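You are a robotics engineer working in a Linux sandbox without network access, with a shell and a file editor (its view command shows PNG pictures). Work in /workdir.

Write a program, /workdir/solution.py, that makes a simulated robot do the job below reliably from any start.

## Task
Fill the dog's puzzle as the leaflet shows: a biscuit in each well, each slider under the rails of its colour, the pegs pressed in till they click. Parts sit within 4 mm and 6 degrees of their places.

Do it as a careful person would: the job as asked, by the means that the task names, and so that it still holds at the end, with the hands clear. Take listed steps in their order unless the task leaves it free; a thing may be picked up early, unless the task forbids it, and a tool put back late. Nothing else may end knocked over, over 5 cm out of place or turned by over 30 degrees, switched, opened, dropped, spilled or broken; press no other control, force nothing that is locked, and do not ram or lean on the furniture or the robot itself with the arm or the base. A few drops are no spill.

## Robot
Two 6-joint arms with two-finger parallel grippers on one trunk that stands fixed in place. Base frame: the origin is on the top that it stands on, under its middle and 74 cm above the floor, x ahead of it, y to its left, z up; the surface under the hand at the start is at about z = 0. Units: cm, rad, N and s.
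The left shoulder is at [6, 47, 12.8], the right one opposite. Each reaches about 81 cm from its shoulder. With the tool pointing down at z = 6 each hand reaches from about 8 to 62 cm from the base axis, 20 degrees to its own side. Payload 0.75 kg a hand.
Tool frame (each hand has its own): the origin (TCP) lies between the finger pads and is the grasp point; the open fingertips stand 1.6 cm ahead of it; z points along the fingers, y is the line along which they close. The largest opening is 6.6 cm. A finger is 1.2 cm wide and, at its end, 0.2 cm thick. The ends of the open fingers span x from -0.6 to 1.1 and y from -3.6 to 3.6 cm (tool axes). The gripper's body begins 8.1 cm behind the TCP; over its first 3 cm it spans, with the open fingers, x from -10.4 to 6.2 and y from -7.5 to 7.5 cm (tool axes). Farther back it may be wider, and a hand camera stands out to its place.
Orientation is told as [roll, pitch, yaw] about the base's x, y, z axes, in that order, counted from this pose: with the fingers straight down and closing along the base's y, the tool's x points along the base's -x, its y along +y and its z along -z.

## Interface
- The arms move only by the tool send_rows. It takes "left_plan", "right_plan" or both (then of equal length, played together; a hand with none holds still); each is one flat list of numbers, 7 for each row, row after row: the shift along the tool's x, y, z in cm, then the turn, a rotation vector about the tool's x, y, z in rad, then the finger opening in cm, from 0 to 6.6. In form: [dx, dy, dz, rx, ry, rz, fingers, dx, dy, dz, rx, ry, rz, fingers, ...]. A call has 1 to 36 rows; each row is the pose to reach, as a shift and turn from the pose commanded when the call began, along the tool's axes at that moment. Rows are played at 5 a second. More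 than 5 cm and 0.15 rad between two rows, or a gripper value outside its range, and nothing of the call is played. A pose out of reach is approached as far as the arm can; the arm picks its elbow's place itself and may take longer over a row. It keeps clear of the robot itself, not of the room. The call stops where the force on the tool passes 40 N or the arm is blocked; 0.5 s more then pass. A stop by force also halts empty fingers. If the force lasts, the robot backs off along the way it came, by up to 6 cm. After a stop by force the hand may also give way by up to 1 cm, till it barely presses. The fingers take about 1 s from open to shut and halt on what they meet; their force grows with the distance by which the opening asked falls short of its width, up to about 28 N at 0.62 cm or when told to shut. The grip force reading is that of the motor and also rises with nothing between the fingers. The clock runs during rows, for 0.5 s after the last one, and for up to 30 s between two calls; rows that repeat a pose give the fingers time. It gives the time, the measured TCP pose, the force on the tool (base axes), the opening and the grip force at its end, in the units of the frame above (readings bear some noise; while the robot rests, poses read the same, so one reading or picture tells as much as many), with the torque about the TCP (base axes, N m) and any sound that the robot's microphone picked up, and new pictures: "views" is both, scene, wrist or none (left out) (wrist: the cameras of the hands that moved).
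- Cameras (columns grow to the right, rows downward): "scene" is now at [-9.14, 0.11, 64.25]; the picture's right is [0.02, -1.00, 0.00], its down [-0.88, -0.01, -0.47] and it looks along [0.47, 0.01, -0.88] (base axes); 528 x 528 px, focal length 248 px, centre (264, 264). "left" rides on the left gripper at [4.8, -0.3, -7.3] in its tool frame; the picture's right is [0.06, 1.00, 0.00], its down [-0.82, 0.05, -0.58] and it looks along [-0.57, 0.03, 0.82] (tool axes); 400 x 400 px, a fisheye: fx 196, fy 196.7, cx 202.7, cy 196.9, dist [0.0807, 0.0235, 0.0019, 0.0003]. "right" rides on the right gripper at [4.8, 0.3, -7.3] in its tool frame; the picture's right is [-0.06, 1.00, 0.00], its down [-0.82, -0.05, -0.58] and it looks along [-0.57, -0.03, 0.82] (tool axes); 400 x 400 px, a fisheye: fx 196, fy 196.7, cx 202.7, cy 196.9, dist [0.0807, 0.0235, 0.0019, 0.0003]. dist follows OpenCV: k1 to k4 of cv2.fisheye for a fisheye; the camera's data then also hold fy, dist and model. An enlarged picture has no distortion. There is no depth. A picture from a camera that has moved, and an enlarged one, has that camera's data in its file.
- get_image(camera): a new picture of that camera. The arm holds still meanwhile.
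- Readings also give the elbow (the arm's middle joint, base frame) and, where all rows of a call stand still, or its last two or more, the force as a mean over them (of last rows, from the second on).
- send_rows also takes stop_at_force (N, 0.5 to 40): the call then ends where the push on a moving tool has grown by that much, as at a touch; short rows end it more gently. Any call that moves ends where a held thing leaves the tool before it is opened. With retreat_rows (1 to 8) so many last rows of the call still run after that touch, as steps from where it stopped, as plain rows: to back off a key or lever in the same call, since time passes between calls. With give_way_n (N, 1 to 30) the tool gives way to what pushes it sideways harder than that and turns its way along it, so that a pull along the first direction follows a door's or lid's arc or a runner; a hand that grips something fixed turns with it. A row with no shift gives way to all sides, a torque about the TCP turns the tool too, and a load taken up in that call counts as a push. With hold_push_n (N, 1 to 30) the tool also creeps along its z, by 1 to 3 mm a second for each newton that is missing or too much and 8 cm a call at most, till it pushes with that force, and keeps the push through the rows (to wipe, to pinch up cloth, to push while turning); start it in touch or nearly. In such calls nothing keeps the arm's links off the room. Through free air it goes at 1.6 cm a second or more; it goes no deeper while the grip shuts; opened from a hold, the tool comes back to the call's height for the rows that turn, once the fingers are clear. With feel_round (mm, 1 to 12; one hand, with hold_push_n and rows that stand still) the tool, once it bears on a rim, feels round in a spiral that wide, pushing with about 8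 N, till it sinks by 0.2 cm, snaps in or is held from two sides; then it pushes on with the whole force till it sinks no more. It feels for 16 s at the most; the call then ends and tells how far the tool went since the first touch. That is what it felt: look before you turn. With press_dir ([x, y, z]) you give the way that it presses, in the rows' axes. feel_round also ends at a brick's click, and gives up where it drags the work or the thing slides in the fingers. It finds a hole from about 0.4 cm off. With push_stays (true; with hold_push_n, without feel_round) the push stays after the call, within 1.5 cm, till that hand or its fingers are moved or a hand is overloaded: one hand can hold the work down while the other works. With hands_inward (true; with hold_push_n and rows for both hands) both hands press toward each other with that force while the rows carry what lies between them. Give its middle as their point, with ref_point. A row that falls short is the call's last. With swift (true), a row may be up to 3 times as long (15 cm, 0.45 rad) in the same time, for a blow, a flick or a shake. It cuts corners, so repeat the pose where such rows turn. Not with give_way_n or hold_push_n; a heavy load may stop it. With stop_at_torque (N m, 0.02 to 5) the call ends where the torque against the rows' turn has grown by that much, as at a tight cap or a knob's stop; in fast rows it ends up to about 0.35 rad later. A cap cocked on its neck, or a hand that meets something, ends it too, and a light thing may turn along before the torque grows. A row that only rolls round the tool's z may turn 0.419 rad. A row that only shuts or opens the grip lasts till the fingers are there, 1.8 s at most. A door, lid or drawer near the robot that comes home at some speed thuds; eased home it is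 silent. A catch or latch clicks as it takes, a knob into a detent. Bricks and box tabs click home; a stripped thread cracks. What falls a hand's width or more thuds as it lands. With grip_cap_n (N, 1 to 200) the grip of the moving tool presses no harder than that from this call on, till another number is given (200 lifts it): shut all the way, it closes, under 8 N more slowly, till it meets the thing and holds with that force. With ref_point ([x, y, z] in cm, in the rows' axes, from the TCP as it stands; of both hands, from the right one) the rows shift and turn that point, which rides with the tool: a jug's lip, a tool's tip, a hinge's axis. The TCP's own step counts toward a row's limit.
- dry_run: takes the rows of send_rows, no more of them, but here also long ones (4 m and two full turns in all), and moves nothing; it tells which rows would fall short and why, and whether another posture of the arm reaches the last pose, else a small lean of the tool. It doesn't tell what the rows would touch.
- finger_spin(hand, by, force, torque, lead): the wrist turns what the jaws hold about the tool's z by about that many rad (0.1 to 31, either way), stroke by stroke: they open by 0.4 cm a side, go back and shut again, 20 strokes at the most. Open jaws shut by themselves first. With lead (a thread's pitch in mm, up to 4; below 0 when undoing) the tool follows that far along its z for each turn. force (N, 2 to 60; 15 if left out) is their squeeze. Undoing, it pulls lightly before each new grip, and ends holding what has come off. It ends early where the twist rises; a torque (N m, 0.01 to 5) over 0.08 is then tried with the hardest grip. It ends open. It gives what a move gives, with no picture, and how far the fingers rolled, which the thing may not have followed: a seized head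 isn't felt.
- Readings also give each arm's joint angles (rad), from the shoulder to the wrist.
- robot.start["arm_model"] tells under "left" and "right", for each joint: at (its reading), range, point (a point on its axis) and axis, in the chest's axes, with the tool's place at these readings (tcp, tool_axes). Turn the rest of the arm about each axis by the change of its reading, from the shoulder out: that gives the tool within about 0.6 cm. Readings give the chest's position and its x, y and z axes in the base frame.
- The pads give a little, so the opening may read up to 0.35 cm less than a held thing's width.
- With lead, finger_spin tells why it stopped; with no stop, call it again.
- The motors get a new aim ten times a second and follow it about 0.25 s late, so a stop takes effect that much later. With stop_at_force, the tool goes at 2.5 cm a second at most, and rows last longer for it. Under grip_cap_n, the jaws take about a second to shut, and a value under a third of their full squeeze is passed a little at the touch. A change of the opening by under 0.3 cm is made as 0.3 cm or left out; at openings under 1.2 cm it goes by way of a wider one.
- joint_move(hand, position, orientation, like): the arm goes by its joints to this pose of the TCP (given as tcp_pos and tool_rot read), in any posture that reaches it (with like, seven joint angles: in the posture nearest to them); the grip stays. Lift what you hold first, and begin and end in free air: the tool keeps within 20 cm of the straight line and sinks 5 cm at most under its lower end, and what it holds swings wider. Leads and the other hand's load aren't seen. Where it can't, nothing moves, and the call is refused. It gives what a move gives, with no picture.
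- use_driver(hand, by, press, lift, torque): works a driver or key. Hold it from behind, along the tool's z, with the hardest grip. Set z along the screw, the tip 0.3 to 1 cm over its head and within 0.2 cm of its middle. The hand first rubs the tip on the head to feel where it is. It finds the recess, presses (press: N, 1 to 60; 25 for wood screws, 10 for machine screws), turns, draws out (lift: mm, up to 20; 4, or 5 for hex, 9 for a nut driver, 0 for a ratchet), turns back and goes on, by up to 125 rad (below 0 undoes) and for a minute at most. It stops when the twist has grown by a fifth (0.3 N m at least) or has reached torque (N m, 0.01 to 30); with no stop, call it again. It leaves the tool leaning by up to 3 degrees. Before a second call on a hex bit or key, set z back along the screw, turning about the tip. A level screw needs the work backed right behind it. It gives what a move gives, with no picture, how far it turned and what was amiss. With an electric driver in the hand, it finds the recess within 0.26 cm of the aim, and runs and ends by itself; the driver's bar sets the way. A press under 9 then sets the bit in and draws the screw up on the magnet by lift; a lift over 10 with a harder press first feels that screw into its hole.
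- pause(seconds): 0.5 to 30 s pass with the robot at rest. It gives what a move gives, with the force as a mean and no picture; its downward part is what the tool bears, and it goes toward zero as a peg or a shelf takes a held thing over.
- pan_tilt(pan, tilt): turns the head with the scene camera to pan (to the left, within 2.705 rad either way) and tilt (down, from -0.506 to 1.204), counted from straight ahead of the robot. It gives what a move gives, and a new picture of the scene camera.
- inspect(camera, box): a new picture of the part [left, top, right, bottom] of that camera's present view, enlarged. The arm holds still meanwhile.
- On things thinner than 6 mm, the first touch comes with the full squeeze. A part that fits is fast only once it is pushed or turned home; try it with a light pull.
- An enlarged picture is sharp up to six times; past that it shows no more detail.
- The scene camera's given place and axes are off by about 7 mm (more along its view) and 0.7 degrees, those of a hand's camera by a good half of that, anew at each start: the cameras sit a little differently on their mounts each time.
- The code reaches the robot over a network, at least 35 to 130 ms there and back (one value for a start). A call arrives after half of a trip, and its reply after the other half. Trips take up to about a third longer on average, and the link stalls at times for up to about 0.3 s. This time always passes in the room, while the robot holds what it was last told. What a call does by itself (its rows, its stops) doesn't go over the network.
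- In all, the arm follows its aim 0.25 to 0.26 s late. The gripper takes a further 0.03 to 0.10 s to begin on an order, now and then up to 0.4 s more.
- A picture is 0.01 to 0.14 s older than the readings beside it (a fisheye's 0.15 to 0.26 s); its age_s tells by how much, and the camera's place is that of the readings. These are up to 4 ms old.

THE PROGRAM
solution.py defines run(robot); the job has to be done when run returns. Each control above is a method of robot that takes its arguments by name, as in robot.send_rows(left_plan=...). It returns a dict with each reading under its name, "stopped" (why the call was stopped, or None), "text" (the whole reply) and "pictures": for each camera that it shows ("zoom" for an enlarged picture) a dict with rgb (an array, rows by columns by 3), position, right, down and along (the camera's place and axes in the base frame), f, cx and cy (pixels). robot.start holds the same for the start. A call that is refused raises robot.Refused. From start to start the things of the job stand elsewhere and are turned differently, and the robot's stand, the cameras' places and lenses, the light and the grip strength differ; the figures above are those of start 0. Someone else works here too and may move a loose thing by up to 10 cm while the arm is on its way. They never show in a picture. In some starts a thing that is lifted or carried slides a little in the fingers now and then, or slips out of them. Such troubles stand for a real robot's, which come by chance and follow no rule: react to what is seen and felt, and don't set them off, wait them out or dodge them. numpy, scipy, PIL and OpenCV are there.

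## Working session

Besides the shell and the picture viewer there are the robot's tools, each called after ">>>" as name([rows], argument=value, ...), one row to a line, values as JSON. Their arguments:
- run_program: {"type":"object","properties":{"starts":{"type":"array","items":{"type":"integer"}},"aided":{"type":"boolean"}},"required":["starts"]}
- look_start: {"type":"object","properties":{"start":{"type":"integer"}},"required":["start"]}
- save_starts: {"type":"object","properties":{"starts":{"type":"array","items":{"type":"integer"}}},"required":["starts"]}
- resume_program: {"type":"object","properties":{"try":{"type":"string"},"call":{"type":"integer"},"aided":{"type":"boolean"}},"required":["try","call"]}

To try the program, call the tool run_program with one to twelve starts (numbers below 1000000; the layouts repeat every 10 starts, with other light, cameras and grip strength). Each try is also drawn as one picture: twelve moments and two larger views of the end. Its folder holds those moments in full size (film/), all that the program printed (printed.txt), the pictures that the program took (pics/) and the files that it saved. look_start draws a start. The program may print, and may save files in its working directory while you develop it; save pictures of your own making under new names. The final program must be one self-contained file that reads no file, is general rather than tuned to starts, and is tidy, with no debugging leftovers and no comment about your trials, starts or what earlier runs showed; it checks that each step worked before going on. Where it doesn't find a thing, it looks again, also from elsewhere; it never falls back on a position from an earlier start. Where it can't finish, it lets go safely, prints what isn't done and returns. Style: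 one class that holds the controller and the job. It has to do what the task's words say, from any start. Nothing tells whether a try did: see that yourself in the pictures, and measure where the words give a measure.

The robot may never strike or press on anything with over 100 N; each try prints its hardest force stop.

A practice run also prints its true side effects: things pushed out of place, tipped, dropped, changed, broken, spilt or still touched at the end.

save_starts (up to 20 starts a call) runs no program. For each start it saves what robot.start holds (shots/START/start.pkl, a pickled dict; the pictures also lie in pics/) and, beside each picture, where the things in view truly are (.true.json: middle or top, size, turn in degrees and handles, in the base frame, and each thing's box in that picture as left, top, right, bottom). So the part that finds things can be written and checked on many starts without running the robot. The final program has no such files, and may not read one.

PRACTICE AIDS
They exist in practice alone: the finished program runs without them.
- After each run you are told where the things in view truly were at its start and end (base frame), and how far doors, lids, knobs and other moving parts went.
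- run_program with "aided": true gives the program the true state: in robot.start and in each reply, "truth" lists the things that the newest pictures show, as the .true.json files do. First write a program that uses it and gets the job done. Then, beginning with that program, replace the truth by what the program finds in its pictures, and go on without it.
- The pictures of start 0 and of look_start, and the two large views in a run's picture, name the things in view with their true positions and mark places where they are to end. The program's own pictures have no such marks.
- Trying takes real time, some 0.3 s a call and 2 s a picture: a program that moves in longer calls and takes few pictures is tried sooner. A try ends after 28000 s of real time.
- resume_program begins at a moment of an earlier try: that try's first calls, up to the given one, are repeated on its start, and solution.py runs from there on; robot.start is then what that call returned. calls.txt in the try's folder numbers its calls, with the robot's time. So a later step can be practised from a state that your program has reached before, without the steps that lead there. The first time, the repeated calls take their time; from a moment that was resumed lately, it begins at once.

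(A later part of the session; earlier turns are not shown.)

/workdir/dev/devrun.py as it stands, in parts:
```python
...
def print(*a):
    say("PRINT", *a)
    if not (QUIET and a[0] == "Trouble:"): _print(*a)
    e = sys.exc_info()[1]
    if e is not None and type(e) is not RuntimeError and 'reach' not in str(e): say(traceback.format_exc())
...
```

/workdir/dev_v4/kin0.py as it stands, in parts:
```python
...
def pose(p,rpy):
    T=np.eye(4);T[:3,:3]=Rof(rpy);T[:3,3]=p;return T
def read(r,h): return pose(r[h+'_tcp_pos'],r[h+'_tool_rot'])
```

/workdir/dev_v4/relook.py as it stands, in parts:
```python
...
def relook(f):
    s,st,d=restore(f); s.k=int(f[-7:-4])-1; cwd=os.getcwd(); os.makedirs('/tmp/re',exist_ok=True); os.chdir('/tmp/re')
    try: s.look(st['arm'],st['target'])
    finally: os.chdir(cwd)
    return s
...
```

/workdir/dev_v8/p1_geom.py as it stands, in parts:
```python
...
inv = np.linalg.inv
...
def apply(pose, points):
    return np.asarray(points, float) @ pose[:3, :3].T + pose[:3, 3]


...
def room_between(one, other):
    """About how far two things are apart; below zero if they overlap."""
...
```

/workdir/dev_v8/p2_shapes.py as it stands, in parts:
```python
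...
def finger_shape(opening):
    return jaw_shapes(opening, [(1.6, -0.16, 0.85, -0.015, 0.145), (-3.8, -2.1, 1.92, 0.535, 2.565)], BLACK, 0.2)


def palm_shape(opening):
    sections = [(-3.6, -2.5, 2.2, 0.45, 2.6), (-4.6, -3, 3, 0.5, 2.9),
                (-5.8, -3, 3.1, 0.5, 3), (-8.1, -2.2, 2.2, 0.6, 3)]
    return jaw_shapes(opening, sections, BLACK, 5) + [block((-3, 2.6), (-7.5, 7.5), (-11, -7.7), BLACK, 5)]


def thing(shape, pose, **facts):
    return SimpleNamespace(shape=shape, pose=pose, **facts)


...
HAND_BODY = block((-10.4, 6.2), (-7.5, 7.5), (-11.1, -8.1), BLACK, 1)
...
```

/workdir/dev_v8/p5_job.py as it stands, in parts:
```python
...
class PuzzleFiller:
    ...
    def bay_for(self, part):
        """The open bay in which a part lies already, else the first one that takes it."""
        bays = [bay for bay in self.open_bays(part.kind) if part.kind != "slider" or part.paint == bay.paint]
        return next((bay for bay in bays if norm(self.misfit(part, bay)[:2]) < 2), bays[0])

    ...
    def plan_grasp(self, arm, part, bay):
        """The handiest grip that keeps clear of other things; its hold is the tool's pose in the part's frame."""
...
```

```bash
cd /workdir && sed -n 470,930p dev/p5_job.py
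```

```text
            if found.share[0] > 0.6:
                return inv(found.poses[0])
        raise RuntimeError(f"the {arm.side} camera doesn't show the fingers")

    def ready(self, arm):
        """Parks the other arm, and calibrates this one if that is still to do."""
        for other in self.arms:
            if other is not arm:
                self.park(other)
        if not arm.calibrated:
            self.calibrate(arm)

    def calibrate(self, arm):
        """Learns the arm's camera and flaws from two views of the puzzle."""
        arm.mount = self.find_mount(arm)
        arm.flaws, arm.doubt, arm.rest = np.zeros(16), np.eye(16), np.zeros(6)
        views = 0
        for x, y, z, tilt in ((0, 14, 16, 0.1), (0, 6, 10, 0.3), (-3, 10, 18, 0.2), (-2, 8, 12, 0.1)):
            place = apply(self.board.pose, (x, y * arm.sign, z))
            self.travel(arm, hand_pose(place, self.heading(arm), tilt))
            views += self.look(arm)
            if views == 2:
                arm.calibrated = True
                return
        raise RuntimeError(f"the {arm.side} camera doesn't show the puzzle")

    def look(self, arm, target=None):
        """Measures the tool's true pose from the things in view, then the poses of its load and of the target.

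        Returns whether the puzzle shows where it should.
        """
        picture = develop(self.photo(arm), arm.gains)
        to_tool, camera = inv(arm.mount), self.tool(arm) @ arm.mount
        parts = [part for part in self.parts if part is not arm.load and part is not target
                 and norm(part.pose[:3, 3] - camera[:3, 3]) < 26]
        riders = [thing(finger_shape(arm.width - 0.1) + palm_shape(arm.width - 0.1), to_tool)]
        if arm.load:
            self.view = SimpleNamespace(picture=picture, camera=arm.mount, blinds=riders + self.blinds(camera, parts))
            if arm.load.grip.firm:
                self.measure_load(arm.load)
            riders.append(thing(arm.load.shape, to_tool @ arm.load.pose))
        terms = error_terms(arm.chain, arm.angles)
        slack = np.sqrt(np.diag(terms @ arm.doubt @ terms.T)) + ([0.2] * 3 + [0.008] * 3)
        if slack[3:].max() > 0.03:
            camera = aim(picture, camera, [self.board, *parts], riders, 0.15)
        screens = riders + ([thing(target.shape, inv(camera) @ target.pose)] if target else [])
        slacks = [(0.05, 0.05, 0.02, 0, 0, 0.005)] + [(0.15, 0.15, 0.05, 0, 0, 0.02)] * len(parts)
        found = fit(picture, camera, slack, [self.board, *parts], slacks, screens, (12, 6, 3, 2.5))
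        agreed = found.share @ found.expected > 0.45 * found.expected.sum() > 10
        if agreed:
            self.learn_error(arm, found.camera @ to_tool)
            for item, pose, share in zip([self.board, *parts], found.poses, found.share):
                item.pose = pose if share > 0.4 else item.pose
        camera = self.tool(arm) @ arm.mount
        self.view = SimpleNamespace(picture=picture, camera=camera, blinds=riders + self.blinds(camera, parts))
        if target:
            self.measure_target(target)
        return agreed and found.share[0] > 0.45

    def check(self, arm, part=None):
        """Measures the hand, and any part that it has let go, against the puzzle."""
        if not self.look(arm, part):
            raise RuntimeError("the puzzle doesn't show where it was")
        if part and part.share < 0.4:
            raise RuntimeError(f"the {part.kind} doesn't show where it was let go")

    def blinds(self, camera, parts):
        """What may hide a part, posed in the camera's axes."""
        return [thing(item.shape, inv(camera) @ item.pose) for item in (self.bare_board(), *parts)]

    def measure(self, part, likely, unlikely=None):
        """Fits a part to the last view, and keeps the fit if it is any good. Tells whether the unlikely case holds.

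        A case is a list of guesses and their slack; the unlikely one counts only if it fits clearly better.
        """
        def best_fit(guesses, slack):
            fits = [fit(view.picture, view.camera, [0] * 6, [thing(part.shape, guess)], [slack], view.blinds, reaches)
                    for guess in guesses for reaches in ((12, 6, 3, 2.5), (5, 3, 2.5))]
            for found in fits if free and part.kind != "peg" else ():
                if room_between(thing(part.shape, found.poses[0]), self.bare_board()) < -0.45:
                    found.share[0] = 0  # it can't lie inside the wood
            return max(fits, key=lambda found: found.expected[0] * (found.share[0] - 0.35))

        view, free = self.view, all(arm.load is not part for arm in self.arms)
        best = first = best_fit(*likely)
        if unlikely and first.share[0] < 0.85:
            best = max(first, best_fit(*unlikely), key=lambda found: found.share[0] + 0.12 * (found is first))
        part.share = best.share[0]
        if part.share > 0.4:
            part.pose = spun(part, best.poses[0], yaw_of(inv(best.poses[0]) @ part.pose))
        return best is not first

    def measure_load(self, part):
        """Measures how a part sits in the fingers, where it may have slid and turned about the grip."""
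        about_grip = np.eye(6)
        about_grip[:3, 3:] = np.cross(part.taken[:3, 2] * part.grip.height, np.eye(3)).T
        roll = 0.08 if part.kind == "biscuit" else 0.02  # the pads keep a knob or a head upright
        if self.measure(part, ([part.taken], about_grip * (0.3, 0.02, 0.3, 0.02, 0.03, 0.1)),
                        ([part.taken], about_grip * (0.4, 0.03, 0.4, roll, 0.2, 0.15))):
            part.taken = part.pose

    def measure_target(self, part):
        """Measures a part that lies free. Near its bay, it is likely to lie in one of the ways that the bay allows."""
        bay = self.bay_for(part)
        along, across, above, _ = self.misfit(part, bay)
        seat, anyhow = self.seat(bay, *PLACES[part.kind]), ([part.pose], (0.6, 0.6, 0.3, 0.04, 0.04, 0.15))
        near = abs(across) <= 1.5 and -1.5 < -along * bay.end < (10 if part.kind == "slider" else 1.5)
        if is_toppled(part) or not near:
            self.measure(part, anyhow)
        elif part.kind == "slider":
            lane = block_diag(seat[:3, :3], np.eye(3)) * (0.6, 0.06, 0, 0, 0, 0.012)
            self.measure(part, ([seat @ shift(x=along)], lane), anyhow)
        elif part.kind == "peg":
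            self.measure(part, ([seat, seat @ shift(z=1)], (0.05, 0.05, 0.6, 0.03, 0.03, 0)), anyhow)
        else:
            self.measure(part, ([seat, seat @ shift(along, across)], (0.4, 0.4, 0, 0, 0, 0.15)), anyhow)

    def locate(self, arm, part):
        """Measures from above how a loose part lies; if not as thought, every way that it can rest is tried."""
        arm.opening, place = 6.6, centre_of(part)
        again = self.misses_at(place) % 3
        self.misses.append(place)
        self.travel(arm, self.over(arm, place, 10 + 2 * again, (0, 0.5, -0.5)[again]))
        self.look(arm, part)
        if part.share < (0.6 if self.in_channel(part.pose, self.bay_for(part)) else 0.75):
            picture, camera = self.view.picture, self.view.camera
            like = self.likeness(picture, camera, part.paint)
            pixel = project(picture, apply(inv(camera), place))
            spots = sorted(peaks(like, 31, 0.2), key=lambda spot: norm(spot - pixel))[:1]
            guesses = [best_match(picture, camera, like, spot, part.shape, attitudes, level)[1]
                       for spot in [pixel.round().astype(int), *spots] if norm(spot - pixel) < 45
                       for attitudes in ATTITUDES[part.kind] for level in (0.4, 2.0, 3.2)]
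            self.measure(part, ([part.pose, *guesses], (0.6, 0.6, 0.6, 0.2, 0.2, 0.2)))
        if part.share < (0.5 if self.on_board(place) else 0.4):
            raise RuntimeError(f"the {part.kind} isn't where it was seen")

    # ------------------------------------------------------------ handling parts

    def heading(self, arm):
        """The yaw in which this hand works along the puzzle's channels."""
        return yaw_of(self.board.pose) - arm.sign * np.pi / 2

    def ways_to_take(self, arm, part, bay):
        """The hand's yaws, tilts and skews on a part, each with whether it leads direct to the bay, and its bother."""
        if is_toppled(part) and part.kind != "biscuit":
            yaw = azimuth(part.pose[:3, 2])
            righting = [(yaw, tilt, 0, False, 2 * abs(tilt + 0.35)) for tilt in (-0.35, -0.25, -0.45)]
            carrying = product((yaw, yaw + np.pi), np.linspace(-0.6, 0.6, 7))
            return righting + [(yaw, tilt, 0, False, 3 + abs(tilt)) for yaw, tilt in carrying]
        farthest = self.seat(bay, ENTRY_Y if part.kind == "slider" else PLACES[part.kind][0], 0)[:3, 3]
        easy = self.easy_tilts(arm, farthest, self.heading(arm))
        headings, skews = azimuth(part.pose[:3, 0]) + np.array([0, np.pi]), (0, 0.2, -0.2, 0.4, -0.4, 0.6, -0.6)
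        if part.kind == "peg":
            headings, skews = self.outward(arm, part.pose[:3, 3]) + np.array([0, 0.5, -0.5, 1, -1, 1.57]), [0]
        sliding = part.kind == "slider" and self.in_channel(part.pose, bay)
        ways = []
        for yaw, tilt, skew in product(headings, {*easy, *TILTS[[0, 4, 9]]}, skews):
            square = skew == 0 or part.kind == "biscuit"  # the fingers turn a biscuit square
            direct = square and tilt in easy and not is_toppled(part)
            bother = 2 * abs(skew) + (2 * abs(tilt - easy[0]) if direct else 2 + abs(tilt))
            if direct or not sliding:
                ways.append((yaw, tilt, skew, direct, bother))
        return ways

    def plan_grasp(self, arm, part, bay):
        """The handiest grip that keeps clear of other things; its hold is the tool's pose in the part's frame."""
        grip = SimpleNamespace(**GRIPS[part.kind])
        again = self.misses_at(centre_of(part)) in (2, 4, 6)  # every other try takes it higher up
        if is_toppled(part) and part.kind == "slider":
            grip.height, grip.width = 0.3, 5.96 if abs(part.pose[2, 0]) < abs(part.pose[2, 1]) else 4.58
        elif part.kind == "slider" and again:
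            grip.height += 0.45
        point = apply(part.pose, (0, 0, grip.height))
        ways = self.ways_to_take(arm, part, bay)
        if again and is_toppled(part) and part.kind == "biscuit":  # it may lean on a wall, so it is taken by its ends
            grip.width, ways = BISCUIT_LENGTH, [(yaw + np.pi / 2, *rest) for yaw, *rest in ways]
        if self.on_board(point) and point[2] < CHANNEL_FLOOR:  # in a well, where it may lie askew on the rim
            point[2] = max(point[2], WELL_FLOOR + 1.15) + 0.6 * again
        options = []
        for (yaw, tilt, skew, direct, bother), roll in product(ways, ROLLS):
            tool = hand_pose(point, yaw + skew, tilt) @ turn(x=roll) @ shift(*-np.array(grip.pad))
            bother += 0.3 * abs(wrap(yaw - self.outward(arm, point))) + 7 * abs(roll)
            bother += 0.4 * sum(norm(gap(tool, tried) * [1, 1, 1, 7, 7, 7]) < 0.8 for tried in self.grasps)
            options.append((bother, tool, skew, direct))
        least = np.inf
        for bother, tool, skew, direct in sorted(options, key=lambda option: option[0]):
            if bother < least and self.at_ease(arm, tool) and self.at_ease(arm, shift(z=6) @ tool):
                openings = np.minimum(grip.width + np.array(grip.plays) + 3 * abs(skew), 6.6)
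                hands = [thing(finger_shape(opening) + [HAND_BODY], tool) for opening in openings]
                rooms = np.array([self.room_for(hand, part) for hand in hands])
                costs = bother + np.array([0, 0.2]) + 8 * np.maximum(0.25 - rooms, 0)
                if costs.min() < least and self.clears_body(arm, tool):
                    least, grip.opening = costs.min(), openings[costs.argmin()]
                    grip.hold, grip.direct = inv(part.pose) @ tool, direct
        if least == np.inf:
            raise RuntimeError(f"the {arm.side} arm can't take the {part.kind} as it lies")
        return grip

    def pick(self, arm, part, grip):
        """Brings the fingers round a part, correcting by the camera, and shuts them."""
        arm.opening, share = grip.opening, part.share
        self.grasps.append(part.pose @ grip.hold)
        self.travel(arm, shift(z=2) @ part.pose @ grip.hold)
        self.look(arm, part)
        grasp = part.pose @ grip.hold
        if part.share < max(0.4, 0.55 * share) or norm(gap(grasp, self.grasps[-1])[3:]) > 0.5:
            raise RuntimeError(f"the {part.kind} isn't where it was")
        self.settle(arm, shift(z=1.7) @ grasp, 0.18)
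        self.move(arm, grasp, stride=0.8)
        self.settle(arm, grasp, 0.15)
        self.take(arm, part, grip)

    def take(self, arm, part, grip):
        """Shuts the fingers on a part between them, which squares and centres it."""
        for _ in range(3):  # a gentle grip shuts slowly
            self.grip(arm, 0.0, grip.force)
            if arm.width < grip.width + 0.1:
                break
        if not -0.5 < arm.width - grip.width < 0.3:
            raise RuntimeError(f"the fingers didn't get the {part.kind}")
        pose = inv(self.tool(arm)) @ part.pose
        pose = spun(part, pose, azimuth(pose[1, :2]) - np.pi / 2)
        across = pose[:3, np.abs(pose[1, :3]).argmax()]
        point = apply(pose, (0, 0, grip.height))
        squaring = turn(*np.cross(across * np.sign(across[1]), (0, 1, 0)))
        arm.load, part.grip = part, grip
        part.pose = part.taken = shift(point[0], 0, point[2]) @ squaring @ shift(*-point) @ pose

    def lift(self, arm):
        """Lifts the load off its support; if the puzzle comes along, it is set back and let go."""
        start, caught = self.tool(arm), self.on_board(self.load_pose(arm)[:3, 3])
        self.move(arm, shift(z=1.6) @ start, stride=0.5, touching=True)
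        if caught and self.tool(arm)[2, 3] < start[2, 3] + 0.95:
            self.move(arm, start, stride=0.5, touching=True)
            self.let_go(arm)
            raise RuntimeError("a part is caught in the puzzle")

    def load_pose(self, arm):
        return self.tool(arm) @ arm.load.pose

    def holding(self, arm, bay, y, z):
        """The tool's pose that has its load in a bay, this far from the middle and at this height."""
        return self.seat(bay, y, z, arm.sign) @ inv(arm.load.pose)

    def release(self, arm):
        part = arm.load
        part.pose, arm.load = self.load_pose(arm), None
        self.grip(arm, min(part.grip.width + part.grip.plays[1], 6.6))

    def let_go(self, arm):
        """Opens the fingers a little and draws them back."""
        self.release(arm)
        self.move(arm, self.tool(arm) @ shift(z=-4.5), stride=0.8)

    def free_spot(self, arm, attitude):
        """The tool's pose in this attitude that sets the load down with room round it, on a tray or by the trunk."""
        def room(goal):
            load, hand = thing(arm.load.shape, goal @ arm.load.pose), thing([HAND_BODY], goal)
            return min(2, self.room_for(load, arm.load), 3 * self.room_for(hand, arm.load))

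        spots = [(x, y, 0) for x, y in product((8, 4, 0), arm.sign * np.array([22, 17, 27]))
                 if not self.level_at((x + 5, y))]
        if arm.load.kind == "biscuit":  # it has nearly the table's colour, so a tray comes first
            spots[:0] = [(x, y, TRAY_TOP) for y, x in product(arm.sign * np.arange(14, 36, 2), range(10, 30, 2))
                         if all(self.level_at((x + dx, y + dy)) == TRAY_TOP for dx, dy in product((-3, 3), (-2, 2)))]
        goals = sorted((shift(*spot) @ attitude for spot in spots), key=room, reverse=True)
        easy = (goal for goal in goals if self.at_ease(arm, shift(z=8) @ goal) and self.clears_body(arm, goal))
        return next(easy, goals[0])

    def put_down(self, arm):
        """Sets the load on a free spot of the table, upright or so nearly that it falls upright."""
        part = arm.load
        tool = self.raised(arm, self.tool(arm))
        self.travel(arm, self.over(arm, tool[:3, 3], tool[2, 3] + 3))
        self.look(arm)
        up = part.pose[:3, 2]
        lean = np.arctan2(-up[0], -up[2])
        if part.kind == "peg" and not -0.6 < lean < 1.35:  # it is laid down instead, to be taken anew
            lean -= np.copysign(PEG_LEAN, lean)
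        attitude = hand_pose((0, 0, 0), -0.3 * arm.sign, np.clip(lean, -0.4, 1.2 if part.kind == "peg" else 0.85))
        if abs(up[1]) > 0.7:
            attitude = turn(y=-0.75) @ hand_pose((0, 0, 0), -arm.sign * np.pi / 2)
        attitude = shift(z=-foot_of(part.shape, attitude @ part.pose)) @ attitude
        goal = self.free_spot(arm, attitude)
        self.travel(arm, shift(z=2) @ goal)
        self.look(arm)
        self.settle(arm, shift(z=1) @ goal, 0.5)
        self.move(arm, shift(z=-0.2) @ goal, stride=0.4, touching=True)
        self.let_go(arm)

    def line_up(self, arm, bay, y, z):
        """Carries the load to this height over its place, and corrects till the camera shows it there."""
        for aside in (0, 2, -2):  # against some backgrounds the load doesn't show
            self.travel(arm, self.raised(arm, shift(x=aside) @ self.holding(arm, bay, y, z)))
            if self.look(arm) and arm.load.share > 0.4:
                break
        else:
            raise RuntimeError(f"the {arm.load.kind} or the puzzle isn't where it should be")
        for _ in range(5):
            goal = self.holding(arm, bay, y, z)
            miss = gap(goal @ arm.load.pose, self.load_pose(arm))
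            if norm(miss[:2]) < 0.25 and abs(miss[2]) < 0.4 and norm(miss[3:]) < 0.06:
                break
            self.move(arm, goal, stride=0.8)
            self.settle(arm, goal, 0.15)
            self.check(arm)
        self.settle(arm, self.holding(arm, bay, y, z), 0.08)

    def lower(self, arm, bay, y, heights):
        """Lines the load up at the first height and lowers it in steps; each makes up for the last one's miss."""
        self.line_up(arm, bay, y, heights[0])
        for z in heights[1:]:
            self.move(arm, self.holding(arm, bay, y, z), stride=0.4)

    def insert(self, arm, bay, y, rim):
        """Lowers the load into the opening in a rim of this height, feeling round if it bears on that rim."""
        for _ in range(3):
            self.lower(arm, bay, y, rim + np.array([1.7, 1.0, 0.35]))
            self.move(arm, self.holding(arm, bay, y, rim - 0.55), stride=0.3, touching=True)
            if self.load_pose(arm)[2, 3] > rim - 0.35:
                self.press(arm, 6)
            if self.load_pose(arm)[2, 3] > rim - 0.35:
                self.send(arm, [arm.aim] * 3, hold_push_n=8, feel_round=4, press_dir=(-arm.aim[2, :3]).tolist())
            if self.load_pose(arm)[2, 3] < rim - 0.35:
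                return
            self.lift(arm)
        raise RuntimeError(f"the {arm.load.kind} doesn't go in")

    # ------------------------------------------------------------ the job

    def place_biscuit(self, arm, bay):
        """Lowers the biscuit till it all but rests on the well's floor."""
        self.lift(arm)
        self.lower(arm, bay, WELL_Y, WELL_FLOOR + np.array([4.0, 3.1, 2.2, 1.3, 0.5]))

    def place_slider(self, arm, bay):
        """Lays the slider into the channel, unless it lies there already, and slides it under the rails to the stop."""
        def distance():
            return bay.end * (inv(self.board.pose) @ self.load_pose(arm))[1, 3]

        part = arm.load
        if not self.in_channel(self.load_pose(arm), bay):
            self.lift(arm)
            self.insert(arm, bay, ENTRY_Y, RIDGE_TOP)
        self.press(arm, 0)
        self.release(arm)  # so that it comes to lie flat
        self.check(arm, part)
        if not self.in_channel(part.pose, bay):
            raise RuntimeError("the slider doesn't lie in its channel")
        self.take(arm, part, SimpleNamespace(**{**GRIPS["slider"], "force": 10, "firm": False}))
        steady = self.tool(arm)
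        for y in (8.5, 6.0, WELL_Y - 0.4):
            start, before = arm.read[:3, 3], distance()
            if y < before - 0.5 or y < WELL_Y:
                place = self.seat(bay, y, CHANNEL_FLOOR - 0.12)[:3, 3]
                self.move(arm, shift(*(place - (steady @ part.pose)[:3, 3])) @ steady, stride=0.5, touching=True)
                if y > WELL_Y:
                    self.check(arm)
                    if norm(arm.read[:3, 3] - start) > before - distance() + 0.5:
                        raise RuntimeError("the slider jams")

    def place_peg(self, arm, bay):
        """Sets the peg into its hole, unless it stands there already, and presses ever harder till it clicks."""
        self.sounds = []
        offset = (inv(self.seat(bay, HOLE_Y, CHANNEL_FLOOR)) @ self.load_pose(arm))[:3, 3]
        if not (norm(offset[:2]) < 0.5 and offset[2] < -0.4):
            self.lift(arm)
            self.insert(arm, bay, HOLE_Y, CHANNEL_FLOOR)
        for force in (8, 14, 19, 24, 28, 32, 36, 40, 44):
            self.press(arm, force)
            bay.clicked |= any("snap" in sound or "click" in sound for sound in self.sounds)
            if bay.clicked or norm(self.reply[arm.side + "_wrist_force"]) > FULL_FORCE:
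                break
        bay.presses += 1
        bay.clicked |= bay.presses > 1  # a peg that twice stands the full force is home
        self.press(arm, 0)

    def advance(self, kind):
        """Takes the nearest loose part of this kind to its bay, by way of the table if it needs another grip."""
        if not self.loose(kind):
            self.search(kind)
        part = min(self.loose(kind), key=lambda part: norm(centre_of(part) - self.board.pose[:3, 3]))
        arm = self.arms[0 if centre_of(part)[1] > 0 else 1]
        self.ready(arm)
        for _ in range(3):
            self.locate(arm, part)
            bay = self.bay_for(part)
            if self.is_home(part, bay):
                part.bay, part.sure = bay, True
                return
            grip = self.plan_grasp(arm, part, bay)
            self.pick(arm, part, grip)
            self.misses.pop()
            if grip.direct:
                return self.place(arm, part, bay)
            self.lift(arm)
            self.put_down(arm)
        raise RuntimeError(f"the {kind} can't be taken the right way round")

    def place(self, arm, part, bay):
        """Puts the load into its bay, draws the hand back and checks how it sits."""
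        {"biscuit": self.place_biscuit, "slider": self.place_slider, "peg": self.place_peg}[part.kind](arm, bay)
        self.let_go(arm)
        if part.kind == "biscuit":
            part.pose = self.seat(bay, *PLACES[part.kind])
        self.check(arm, part)
        if not self.is_home(part, bay):
            raise RuntimeError(f"the {part.kind} doesn't sit right")
        for other in self.parts:  # it covers or locks what went into the bay before it
            other.sure |= other.bay is bay
        part.bay = bay

    def free_hands(self):
        """Lets go of any load: where it is if it rests there, else on a free spot of the table."""
        for arm in self.arms:
            if arm.load and self.lowest(arm, self.tool(arm)) > RIDGE_TOP:
                self.put_down(arm)
            elif arm.load:
                self.let_go(arm)
            elif arm.opening == 0:
                self.grip(arm, min(arm.width + 0.5, 6.6))

    def work(self):
        """Looks the table over, and does the first of the leaflet's steps that isn't done. Tells if there was one."""
        self.free_hands()
        self.survey()
        for kind in PLACES:
            if self.open_bays(kind):
                while self.open_bays(kind):
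                    self.advance(kind)
                return True
        return False

    def run(self):
        troubles = (RuntimeError, LookupError, ValueError, cv2.error, self.robot.Refused)
        searches = 0
        for _ in range(ROUNDS):
            try:
                if not self.work():
                    print("The puzzle is filled.")
                    return
            except troubles as trouble:
                print("Trouble:", trouble)
                searches += isinstance(trouble, LookupError)
                if searches == 3 or self.stops == 4:
                    break
        undone = [f"{len(self.open_bays(kind))} of the {kind}s" for kind in PLACES if self.open_bays(kind)]
        print("Not done:", ", ".join(undone) or "the last check")
        try:
            self.free_hands()
            for arm in self.arms:
                self.park(arm)
        except troubles as trouble:
            print("The hands aren't clear:", trouble)


def run(robot):
    PuzzleFiller(robot).run()
```

```bash
cd /workdir && cat dev/relook.py dev/devrun.py dev/xdrop.py dev/ed.py dev/sum.sh dev/story.sh; ls runs | tail -20; grep -n "" runs/038_start115/calls.txt | sed -n 200,228p | cut -c1-200
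```

```text
exec(open('dev/load.py').read())
import io,os,builtins
src=open('dev/devrun.py').read().replace("open('log.txt', 'w', buffering=1)","sys.stdout"); exec(src); print=builtins.print
def restore(f):
    d=pickle.load(open(f,'rb')); st=pickle.loads(d['state']); n=f.split('start')[1].split('/')[0]
    s=Dev.__new__(Dev); vars(s).update(st); s.robot=NS(n=0,t=0,truth=d['truth'],get_image=lambda camera:{'pictures':{camera:d['raw']}})
    s.leaflets=getattr(s,'leaflets',[])
    for b in s.bays: b.clicked=getattr(b,'clicked',False); b.presses=0
    for a in getattr(s,"arms",[]):
        if a.load and hasattr(a.load,'grip'): a.load.grip.firm=getattr(a.load.grip,'firm',True)
    return s,st,d
def relook(f):
    s,st,d=restore(f); s.k=int(f[-7:-4])-1; cwd=os.getcwd(); os.makedirs('/tmp/re',exist_ok=True); os.chdir('/tmp/re')
    try: s.look(st['arm'],st['target'])
    finally: os.chdir(cwd)
    return s
if __name__=='__main__':
    for k in sys.argv[2:]: relook(f'runs/{sys.argv[1]}/look{int(k):03d}.pkl')


import pickle, traceback, time, os, sys
np.set_printoptions(precision=2, suppress=True, linewidth=220)
LOG = open('log.txt', 'w', buffering=1)
_print = print
QUIET = True
def say(*a): _print(*a, file=LOG)
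def print(*a):
    say("PRINT", *a)
    if not (QUIET and a[0] == "Trouble:"): _print(*a)
    e = sys.exc_info()[1]
    if e is not None and type(e) is not RuntimeError and 'reach' not in str(e): say(traceback.format_exc())
_fit = fit; LAST = {}
def fit(picture, camera, camera_slack, things, slacks, riders=(), *a, **k):
    found = _fit(picture, camera, camera_slack, things, slacks, riders, *a, **k)
    if np.any(camera_slack): LAST['look'] = picture, found, list(things), list(riders)
    return found
class Spy:
    def __init__(s, robot): s.r = robot; s.start = robot.start; s.Refused = robot.Refused; s.n = 0; s.truth = robot.start.get('truth'); s.t = 0; s.calls = []; s.pics = 0; s.fill()
    def fill(s):
        if 'scene' not in (s.start.get('pictures') or {}): s.start = dict(s.start, pictures=s.get_image(camera='scene')['pictures'])
    def __getattr__(s, name):
        def call(**k):
            r = getattr(s.r, name)(**k); s.n += 1; s.t = r.get('t', s.t); s.pics += len(r.get('pictures') or {})
            if r.get('pictures') and r.get('truth'): s.truth = r['truth']
            extra = {a: b for a, b in r.items() if not a.startswith(('left', 'right', 'chest', 'head', 'stopped in')) and a not in ('t', 'text', 'pictures', 'truth', 'taken') and b}
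            if extra and name != 'dry_run': say(f'  #{s.n} t={s.t} {name}', extra)
            s.calls.append((name, k, {a: b for a, b in r.items() if a not in ('pictures', 'truth')}))
            return r
        return call
class Dev(PuzzleFiller):
    k = 0
    def F(s, arm): return np.array(s.reply.get(arm.side + "_mean force", s.reply[arm.side + "_wrist_force"]))
    def rel(s, pose):
        p = inv(s.board.pose) @ pose
        return f'{p[:3,3]} yaw {np.degrees(wrap(yaw_of(p)-np.pi/2,np.pi)):.1f} lean {np.degrees(p[:2,2]).round(1)}' + ('' if p[2, 2] > .7 else f' TOPPLED {p[:3,2]}')
    def true_rel(s, part, pose):
        T = s.robot.truth or []
        bd = [t for t in T if 'dog' in t['name']]
        if bd: s.tb = flat(*bd[0]['centre'][:2], 0, wrap(np.radians(bd[0]['yaw'] + 90), np.pi))
        c = [t for t in T if part.kind in t['name'] and 'board' not in t['name']]
        if not c or not hasattr(s, 'tb'): return ''
        want = apply(inv(s.board.pose), apply(pose, middle_of(part.shape)))
        t = min(c, key=lambda t: norm(apply(inv(s.tb), t['centre']) - want)); p = apply(inv(s.tb), t['centre'])
        return f" | est-true {want-p} z {t['foot_top_z']} tyaw {np.degrees(wrap(np.radians(t['yaw'])-yaw_of(s.tb)-np.pi/2,np.pi)):.0f} tilt {t['tilt']}"
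    def photo(s, arm):
        s.raw = super().photo(arm); return s.raw
    def state(s, **more): return pickle.dumps(dict({k: v for k, v in vars(s).items() if k in 'arms board parts bays scene_camera trays sockets leaflets misses wall stops grasps sounds'.split()}, **more))
    def draw(s, items, camera, riders, name):
        picture = s.view.picture
        rim = outline(picture, camera, items, riding(camera, riders[:1]))
        im = cv2.resize((255 * (picture['colours'].clip(0, 255) / 255.) ** .7).astype('uint8'), None, fx=1.5, fy=1.5, interpolation=cv2.INTER_CUBIC)
        if len(rim.pixel):
            e, pl = find_edges(picture, rim, 2.5)
            for (u, v), ok in zip(rim.pixel, pl > .25): cv2.circle(im, (int(((u + .5) * 1.5 - .5) * 16), int(((v + .5) * 1.5 - .5) * 16)), 10, (0, 255, 0) if ok else (255, 0, 255), -1, cv2.LINE_AA, 4)
        cv2.imwrite(name, im[..., ::-1])
    def look(s, arm, target=None, **kw):
        before = s.tool(arm); state = s.state(arm=arm, target=target)
        out = super().look(arm, target, **kw); s.k += 1
        picture, found, near, riders = s.last_look = LAST['look']; g = gap(s.tool(arm), before)
        msg = f'look {s.k} #{s.robot.n} {arm.side} corr {g[:3]} {np.degrees(g[3:]).round(1)} all {found.share@found.expected/max(1,found.expected.sum()):.2f}/{found.expected.sum():.0f} brd {found.share[0]:.2f}'
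        items = [s.bare_board()] + near[1:] if target and target.kind == 'biscuit' else list(near)
        if arm.load:
            w = s.tool(arm) @ arm.load.pose; p = arm.load.pose; items.append(thing(arm.load.shape, w))
            msg += f' | load {arm.load.share:.2f} w={arm.width} hand {p[:3,3]} {np.degrees(np.arctan2(-p[0,2],-p[2,2])):.1f} at {s.rel(w)}' + s.true_rel(arm.load, w)
        if target: msg += f' | {target.kind} {target.share:.2f} at {s.rel(target.pose)}' + s.true_rel(target, target.pose); items.append(target)
        say(msg); s.draw(items, s.view.camera, riders, f'look{s.k:03d}.jpg')
        with open(f'look{s.k:03d}.pkl', 'wb') as f: pickle.dump(dict(raw=s.raw, state=state, truth=s.robot.truth), f)
        return out
    def measure(s, part, likely, *a):
        out = super().measure(part, likely, *a)
        if out and not hasattr(part, 'grip') or out and all(arm.load is not part for arm in s.arms): say('  UNLIKELY', part.kind)
        if len(likely[0]) > 3:
            say(f'  identify {part.kind} {part.share:.2f} at {s.rel(part.pose)}' + s.true_rel(part, part.pose)); s.draw([part], s.view.camera, s.view.blinds, f'look{s.k:03d}b.jpg')
        return out
    def overview(s, *a):
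        p = super().overview(*a); s.k += 1; cv2.imwrite(f'view{s.k:03d}.jpg', p['rgb'][..., ::-1])
        with open(f'view{s.k:03d}.pkl', 'wb') as f: pickle.dump(dict(raw={a: b for a, b in p.items() if a not in ('maps', 'colours', 'glossy')}, state=s.state(), truth=s.robot.truth), f)
        return p
    def survey(s, *a):
        super().survey(*a); say(f'survey {s.k} #{s.robot.n} board', s.board.pose[:2, 3], round(np.degrees(yaw_of(s.board.pose)), 1), 'wall', s.wall, 'seated', sum(bool(p.bay) for p in s.parts), ' | '.join(f"{p.kind[0]}{p.paint if p.paint<4 else ''} {apply(inv(s.board.pose),p.pose[:3,3]).round(1)}{'' if p.pose[2,2]>.9 else ' lying'}" for p in s.parts if not p.bay))
    def settle(s, arm, goal, tolerance):
        n = s.robot.n; m = super().settle(arm, goal, tolerance)
        if s.robot.n > n: say(f'  settle {s.robot.n-n} left {m[:3]} {np.degrees(m[3:]).round(1)}')
        return m
    def move(s, arm, *goals, **kw):
        super().move(arm, *goals, **kw); m = gap(s.tool(arm), goals[-1])
        say(f'  move #{s.robot.n} {arm.side[0]} {"T" if kw.get("touching") else ""} to {apply(inv(s.board.pose), goals[-1][:3,3]) if s.board else ""} off {m[:3]} {np.degrees(m[3:]).round(1)} F {s.F(arm).round(0)} lag {(s.lag(arm)*1000).round(0)}' + (f' load {apply(inv(s.board.pose), s.load_pose(arm)[:3,3])} w {arm.width}' if arm.load else ''))
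    def grip(s, arm, *a):
        super().grip(arm, *a); say(f'  grip {np.round(a,2)} -> {arm.width} {s.reply[arm.side+"_gripper_force"]}')
    def press(s, arm, force, *a):
        out = super().press(arm, force, *a); say(f'  press {force} -> {s.rel(s.tool(arm) @ (arm.load.pose if arm.load else np.eye(4)))} F {s.F(arm).round(1)} w {arm.width}'); return out
    def plan_grasp(s, arm, part, bay):
        g = super().plan_grasp(arm, part, bay); t = part.pose @ g.hold
        say(f'== pick {part.kind} t={s.robot.t} #{s.robot.n} {"direct" if g.direct else "INDIRECT"} z-axis {t[:3,2]} y-axis {t[:3,1]} open {g.opening:.2f} room {s.room_for(thing(finger_shape(g.opening) + [HAND_BODY], t), part):.2f}'); return g
    def shows(s, picture, camera, part):
        ok = super().shows(picture, camera, part)
        if part.bay and not ok: say('  NOT SHOWN', part.kind, s.rel(part.pose))
        if ok and not part.bay: say('  FALLEN in well', s.rel(part.pose))
        return ok
    def command(s, arm, pose):
        b = arm.read; t = s.robot.t; super().command(arm, pose); say(f'  command #{s.robot.n} moved {gap(arm.read, b)[:3]} in {s.robot.t-t:.1f}s F {s.F(arm).round(0)}')
    def measure_load(s, part):
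        t = part.taken; super().measure_load(part)
        if part.taken is not t: say('  LOOSE FIT', gap(part.taken, t)[:3], np.degrees(gap(part.taken, t)[3:]).round(1))
    def put_down(s, arm): say('== put down'); super().put_down(arm)
def run(robot):
    spy = Spy(robot); t0 = time.time()
    try: Dev(spy).run()
    except Exception: say(traceback.format_exc()); _print(traceback.format_exc()[-300:])
    say('elbow max y', max([0] + [r['left_elbow'][1] for n, k, r in spy.calls if 'left_elbow' in r]))
    say('end', spy.n, 'calls', spy.pics, 'pictures', spy.t, 's; real', round(time.time() - t0), 'cpu', round(time.process_time()))
    pickle.dump(spy.calls, open('calls.pkl', 'wb'))


class Dropper(Dev):
    def open_bays(s, kind): return super().open_bays(kind) if kind in DROPS else []
    def place(s, arm, part, bay):
        n = s.count[part.kind] = s.count.get(part.kind, -1) + 1
        s.armed = n in s.when[part.kind]
        try: super().place(arm, part, bay)
        finally: s.armed = False
    def travel(s, arm, goal):
        s.fire = bool(getattr(s, 'armed', False) and arm.load); s.armed = False
        try: super().travel(arm, goal)
        finally: s.fire = False
    def send(s, arm, poses, **o):
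        if getattr(s, 'fire', False):
            s.fire = False; k = s.rng.integers(1, len(poses) + 1)
            super().send(arm, poses[:k]); load, arm.load = arm.load, None
            arm.opening = min(6.6, arm.width + .8); super().send(arm, [arm.aim] * 2); arm.opening = 0; arm.load = load
            say(f'== DROP {load.kind} #{s.robot.n} at', apply(inv(s.board.pose), s.load_pose(arm)[:3, 3]))
            poses = poses[k - 1:] + [poses[-1]] * 4
        return super().send(arm, poses, **o)
def run(robot):
    spy = Spy(robot); t0 = time.time(); s = Dropper(spy)
    s.rng = np.random.default_rng(int(abs(spy.start['pictures']['scene']['position'][0]) * 1e4) + SEED); s.count = {}
    s.when = {k: set(s.rng.choice(n + 3, n, replace=False)) for k, n in DROPS.items()}
    try: s.run()
    except Exception: say(traceback.format_exc()); _print(traceback.format_exc()[-300:])
    say('end', spy.n, 'calls', spy.pics, 'pictures', spy.t, 's; real', round(time.time() - t0), 'cpu', round(time.process_time()))
    pickle.dump(spy.calls, open('calls.pkl', 'wb'))
SEED = 23
DROPS = dict(biscuit=1, slider=1, peg=1)
import re
class Ed:
    def __init__(s,f): s.f='/workdir/dev/'+f+'.py'; s.p=open(s.f).read()
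    def sub(s,a,b,n=1):
        assert s.p.count(a)==n,(s.p.count(a),a); s.p=s.p.replace(a,b); s.save()
    def method(s,name,text):
        """replace a method or function by name"""
        m=re.search(r'^( *)def '+name+r'\(.*?(?=^\1(?:def |# ---)|^(?:def |class |# ---)|\Z)',s.p,re.S|re.M); assert m,name
        tail=re.search(r'\n*\Z',m.group(0)).group(0)
        s.p=s.p[:m.start()]+(text.strip('\n')+tail if text.strip() else '')+s.p[m.end():]; s.save()
    def save(s): open(s.f,'w').write(s.p)
#!/bin/bash
# short digest of runs
for d in "$@"; do echo "### $d"; grep -E "^(PRINT|end|elbow|Traceback|[A-Za-z]*Error)|NOT SHOWN|FALLEN|LOOSE|UNLIKELY|INDIRECT|held up|thud|identify|== put|== DROP" $d/log.txt | cut -c1-${W:-200} | uniq | head -${N:-25}; echo "snaps $(grep -c snap $d/log.txt) $(grep -m1 -o 'wall [0-9.]*' $d/log.txt)"; done
#!/bin/bash
# one-line story of runs
for r in "$@"; do echo "## $r"; grep -E "^PRINT|== DROP|== put|== pick" runs/$r/log.txt | sed -E 's/PRINT Trouble: (the )?//; s/== DROP.*/D/; s/== pick (\w+) .*(direct|INDIRECT).*/P\2/; s/Pdirect/p/; s/PINDIRECT/I/; s/== put down/put/; s/\w+ slipped out of the fingers/slip/' | cut -c1-60 | tr '\n' ';' | sed 's/D;slip/DROP/g'; echo; done
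032_start6174
032_start763459
033_start101
033_start102
033_start104
033_start105
033_start106
033_start107
033_start108
033_start5163
034_start104
035_start104
036_start104
037_start5163
038_start110
038_start111
038_start113
038_start115
038_start117
038_start119
200:200 336.8 s get_image
201:201 337.4 s dry_run
202:202 343.5 s send_rows
203:203 343.6 s get_image
204:204 347.2 s send_rows
205:205 348.0 s joint_move
206:206 348.1 s inspect
207:207 348.2 s inspect
208:208 348.2 s inspect
209:209 356.7 s send_rows
210:210 356.8 s get_image
211:211 357.6 s dry_run
212:212 358.0 s dry_run
213:213 358.8 s dry_run
214:214 361.2 s dry_run
215:215 363.1 s dry_run
216:216 367.8 s dry_run
217:217 379.6 s send_rows
218:218 379.7 s get_image
219:219 380.9 s send_rows
220:220 382.8 s send_rows
221:221 384.8 s send_rows
222:222 386.6 s send_rows
223:223 388.0 s send_rows
224:224 395.2 s send_rows
225:225 396.0 s joint_move
226:226 396.1 s inspect
227:227 396.2 s inspect
228:228 396.3 s inspect
```

```bash
cd /workdir && sed -n '/^survey 41/,$p' runs/038_start115/log.txt | head -40 | cut -c1-260; cat > /tmp/c.py <<'E'
exec(open('dev/relook.py').read().split("if __name__")[0])
s=relook('runs/038_start115/look042.pkl')
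arm=[a for a in s.arms if a.side=='right'][0]
part=[p for p in s.parts if p.kind=='biscuit' and not p.bay][0]
s.robot.dry_run=lambda **k:{'text':''}
bay=s.bay_for(part)
g=s.plan_grasp(arm,part,bay); t=part.pose@g.hold
print('tool',t)
for p in s.parts:
    if p.kind=='peg': print(p.pose[:3,3], 'head in tool', apply(inv(t)@p.pose,(0,0,4.4)), 'fingers %.2f palm %.2f body %.2f'%tuple(room_between(thing(sh,t),p) for sh in (finger_shape(g.opening),palm_shape(g.opening),[HAND_BODY])))
E
python /tmp/c.py
```

```text
survey 41 #208 board [20.97 -0.48] 1.2 wall 60.75 seated 2 b [ -1.4 -34.9   0.9] | b [  7.8 -28.2   0.9] | s0 [-1.  23.1  0.9] | s1 [ 0.5 32.6  0.9] | s2 [ 7.9 21.7  0.9] | s3 [ 9.4 31.2  0.9] | p [  7.6 -24.5   0.9] | p [  6.7 -32.4   0.9] | p [ 14.  -25.2   
  #209 t=356.7 send_rows {'stops so far': '1, the hardest at 40 N'}
  move #209 r  to [  7.79 -28.16  10.  ] off [ 0.16  0.01 -0.18] [-0.2  0.1 -0.1] F [ 1. -0.  3.] lag [ 5. -3.  2. -1. -4.  3.]
look 42 #210 right corr [-0.02  0.05 -0.02] [0. 0. 0.] all 0.86/108 brd 0.00 | biscuit 0.95 at [  7.78 -28.1    0.84] yaw 89.0 lean [-0.  -0.3] | est-true [ 0.16  0.08 -0.12] z [0.9, 2.2] tyaw 89 tilt 0
== pick biscuit t=356.7 #216 direct z-axis [-0.57  0.17 -0.81] y-axis [-0.09 -0.99 -0.14] open 1.61 room 0.18
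  #217 t=379.6 send_rows {'stops so far': '1, the hardest at 40 N'}
  move #217 r  to [  8.25 -28.33   4.99] off [ 0.13 -0.27  0.1 ] [-0.2 -0.2  0. ] F [1. 0. 2.] lag [ 1.  5.  2.  8. -8. -2.]
look 43 #218 right corr [-0.06 -0.   -0.02] [ 0.2 -0.1  0. ] all 0.50/247 brd 0.42 | biscuit 0.70 at [  7.77 -28.12   0.92] yaw 89.0 lean [-0.1 -0.1] | est-true [ 0.15  0.06 -0.04] z [0.9, 2.2] tyaw 89 tilt 0
  #219 t=380.9 send_rows {'stops so far': '1, the hardest at 40 N'}
  settle 1 left [-0.07  0.08  0.  ] [-0.2  0.1  0.2]
  #220 t=382.8 send_rows {'stops so far': '1, the hardest at 40 N'}
  move #220 r  to [  8.24 -28.35   3.07] off [0.04 0.85 1.23] [ 1.  -1.  -0.9] F [-2.  4. 28.] lag [ -7.  39.   8. -15. -14. -24.]
  #221 t=384.8 send_rows {'stops so far': '1, the hardest at 40 N'}
  press 0 -> [  8.24 -27.32   4.32] yaw 54.0 lean [-31.1  11.6] TOPPLED [-0.54  0.2  -0.82] F [0.  2.2 9.7] w 1.63
  settle 1 left [-0.07 -0.88 -1.23] [-1.   1.   0.9]
  #222 t=386.6 send_rows {'stops so far': '1, the hardest at 40 N'}
  grip [0. 6.] -> 0.0 13.3
PRINT Trouble: the fingers didn't get the biscuit
  #223 t=388.0 send_rows {'stops so far': '1, the hardest at 40 N'}
  grip [0.5] -> 0.6 0.0
  #224 t=395.2 send_rows {'stops so far': '1, the hardest at 40 N'}
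  move #224 r  to [  8.54 -40.26  24.13] off [0.21 0.06 0.12] [-0.  -0.4  0.3] F [2. 0. 1.] lag [ -3. -27.  -5.   0.   6.   8.]
  #225 t=396.0 joint_move {'stops so far': '1, the hardest at 40 N'}
  command #225 moved [-0.17 -0.09 -0.23] in 0.8s F [2. 1. 3.]
survey 46 #234 board [20.97 -0.48] 1.2 wall 60.75 seated 2 b [ -1.4 -34.9   0.9] | b [  7.8 -28.2   0.9] | s0 [-1.  23.1  0.9] | s1 [ 0.5 32.6  0.9] | s2 [ 7.9 21.7  0.9] | s3 [ 9.4 31.2  0.9] | p [  7.6 -24.5   0.9] | p [ 14.  -25.2   0.9] | p [  6.7 -32.4   
  #235 t=409.0 send_rows {'stops so far': '1, the hardest at 40 N'}
  move #235 r  to [  7.81 -28.18  12.  ] off [ 0.04  0.12 -0.25] [-0.   0.1  0.3] F [ 0. -0.  2.] lag [ 5. -7.  2. -1. -1.  2.]
look 47 #236 right corr [ 0.01  0.02 -0.01] [-0.1  0.1  0. ] all 0.86/153 brd 0.79 | biscuit 0.90 at [  7.75 -28.12   0.85] yaw 88.7 lean [-0.1 -0.2] | est-true [ 0.13  0.07 -0.11] z [0.9, 2.2] tyaw 89 tilt 0
== pick biscuit t=409.0 #242 direct z-axis [-0.57  0.17 -0.81] y-axis [-0.1  -0.99 -0.14] open 1.61 room 0.18
  #243 t=435.3 send_rows {'stops so far': '1, the hardest at 40 N'}
  move #243 r  to [  8.22 -28.35   5.01] off [0.07 0.06 0.05] [ 0.   0.2 -0. ] F [0. 0. 1.] lag [-3. -7.  7.  4. -8. -2.]
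look 48 #244 right corr [-0.04  0.02  0.04] [ 0.  -0.  -0.1] all 0.53/188 brd 0.46 | biscuit 0.69 at [  7.66 -28.12   0.89] yaw 89.0 lean [ 0.1 -0.1] | est-true [ 0.04  0.06 -0.07] z [0.9, 2.2] tyaw 89 tilt 0
  #245 t=436.6 send_rows {'stops so far': '1, the hardest at 40 N'}
  settle 1 left [ 0.03 -0.01 -0.04] [ 0.1  0.5 -0.1]
  #246 t=438.0 send_rows {'stops so far': '1, the hardest at 40 N'}
  move #246 r  to [  8.13 -28.35   3.04] off [-0.05 -0.06  0.24] [ 0.7 -0.2  0.1] F [-2. -1.  8.] lag [ 2.  7. -2. -1. -5. 11.]
  #247 t=439.0 send_rows {'stops so far': '1, the hardest at 40 N'}
  settle 1 left [-0.01  0.02 -0.19] [-0.8  0.5 -0.3]
  #248 t=440.9 send_rows {'stops so far': '1, the hardest at 40 N'}
  grip [0. 6.] -> 1.22 5.4
look 42 #0 right corr [-0.02  0.05 -0.02] [0. 0. 0.] all 0.86/108 brd 0.00 | biscuit 0.95 at [  7.78 -28.1    0.84] yaw 89.0 lean [-0.  -0.3] | est-true [ 0.16  0.08 -0.12] z [0.9, 2.2] tyaw 89 tilt 0
== pick biscuit t=0 #0 direct z-axis [ 0. -0. -1.] y-axis [0.19 0.98 0.  ] open 2.16 room 3.69
tool [[ -0.98   0.19   0.    20.57]
 [  0.19   0.98  -0.   -35.47]
 [ -0.     0.    -1.     3.12]
 [  0.     0.     0.     1.  ]]
[ 29.07 -24.81   0.9 ] head in tool [-6.38 12.05 -2.18] fingers 6.95 palm 4.70 body 5.10
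[ 28.34 -32.73   0.9 ] head in tool [-7.13  4.14 -2.18] fingers 3.72 palm 3.23 body 5.10
[ 35.54 -25.4    0.9 ] head in tool [-12.85  12.67  -2.18] fingers 9.28 palm 8.50 body 5.10
[ 34.77 -33.33   0.9 ] head in tool [-13.57   4.73  -2.18] fingers 9.95 palm 9.22 body 5.10
```

```bash
cd /workdir && sed -i "s/part=\[p for p in s.parts if p.kind=='biscuit' and not p.bay\]\[0\]/part=[p for p in s.parts if p.kind=='biscuit' and not p.bay][1]/" /tmp/c.py && python /tmp/c.py; ls runs/038_start115/film | head -20
```

```text
look 42 #0 right corr [-0.02  0.05 -0.02] [0. 0. 0.] all 0.86/108 brd 0.00 | biscuit 0.95 at [  7.78 -28.1    0.84] yaw 89.0 lean [-0.  -0.3] | est-true [ 0.16  0.08 -0.12] z [0.9, 2.2] tyaw 89 tilt 0
== pick biscuit t=0 #0 direct z-axis [-0.57  0.17 -0.81] y-axis [-0.09 -0.99 -0.14] open 1.61 room 0.18
tool [[  0.82  -0.09  -0.57  29.82]
 [  0.    -0.99   0.17 -28.63]
 [ -0.57  -0.14  -0.81   2.99]
 [  0.     0.     0.     1.  ]]
[ 29.07 -24.81   0.9 ] head in tool [-1.93 -4.01 -0.8 ] fingers 0.47 palm 1.59 body 6.09
[ 28.34 -32.73   0.9 ] head in tool [-2.55  3.86 -1.71] fingers 0.18 palm 0.69 body 5.18
[ 35.54 -25.4    0.9 ] head in tool [ 3.37 -4.04 -4.56] fingers 0.27 palm -0.51 body 2.33
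[ 34.77 -33.33   0.9 ] head in tool [ 2.72  3.85 -5.46] fingers 0.23 palm -1.06 body 1.44
00_0s.png
01_40s.png
02_74s.png
03_115s.png
04_169s.png
05_259s.png
06_435s.png
07_604s.png
08_782s.png
09_921s.png
10_1081s.png
11_1246s.png
```

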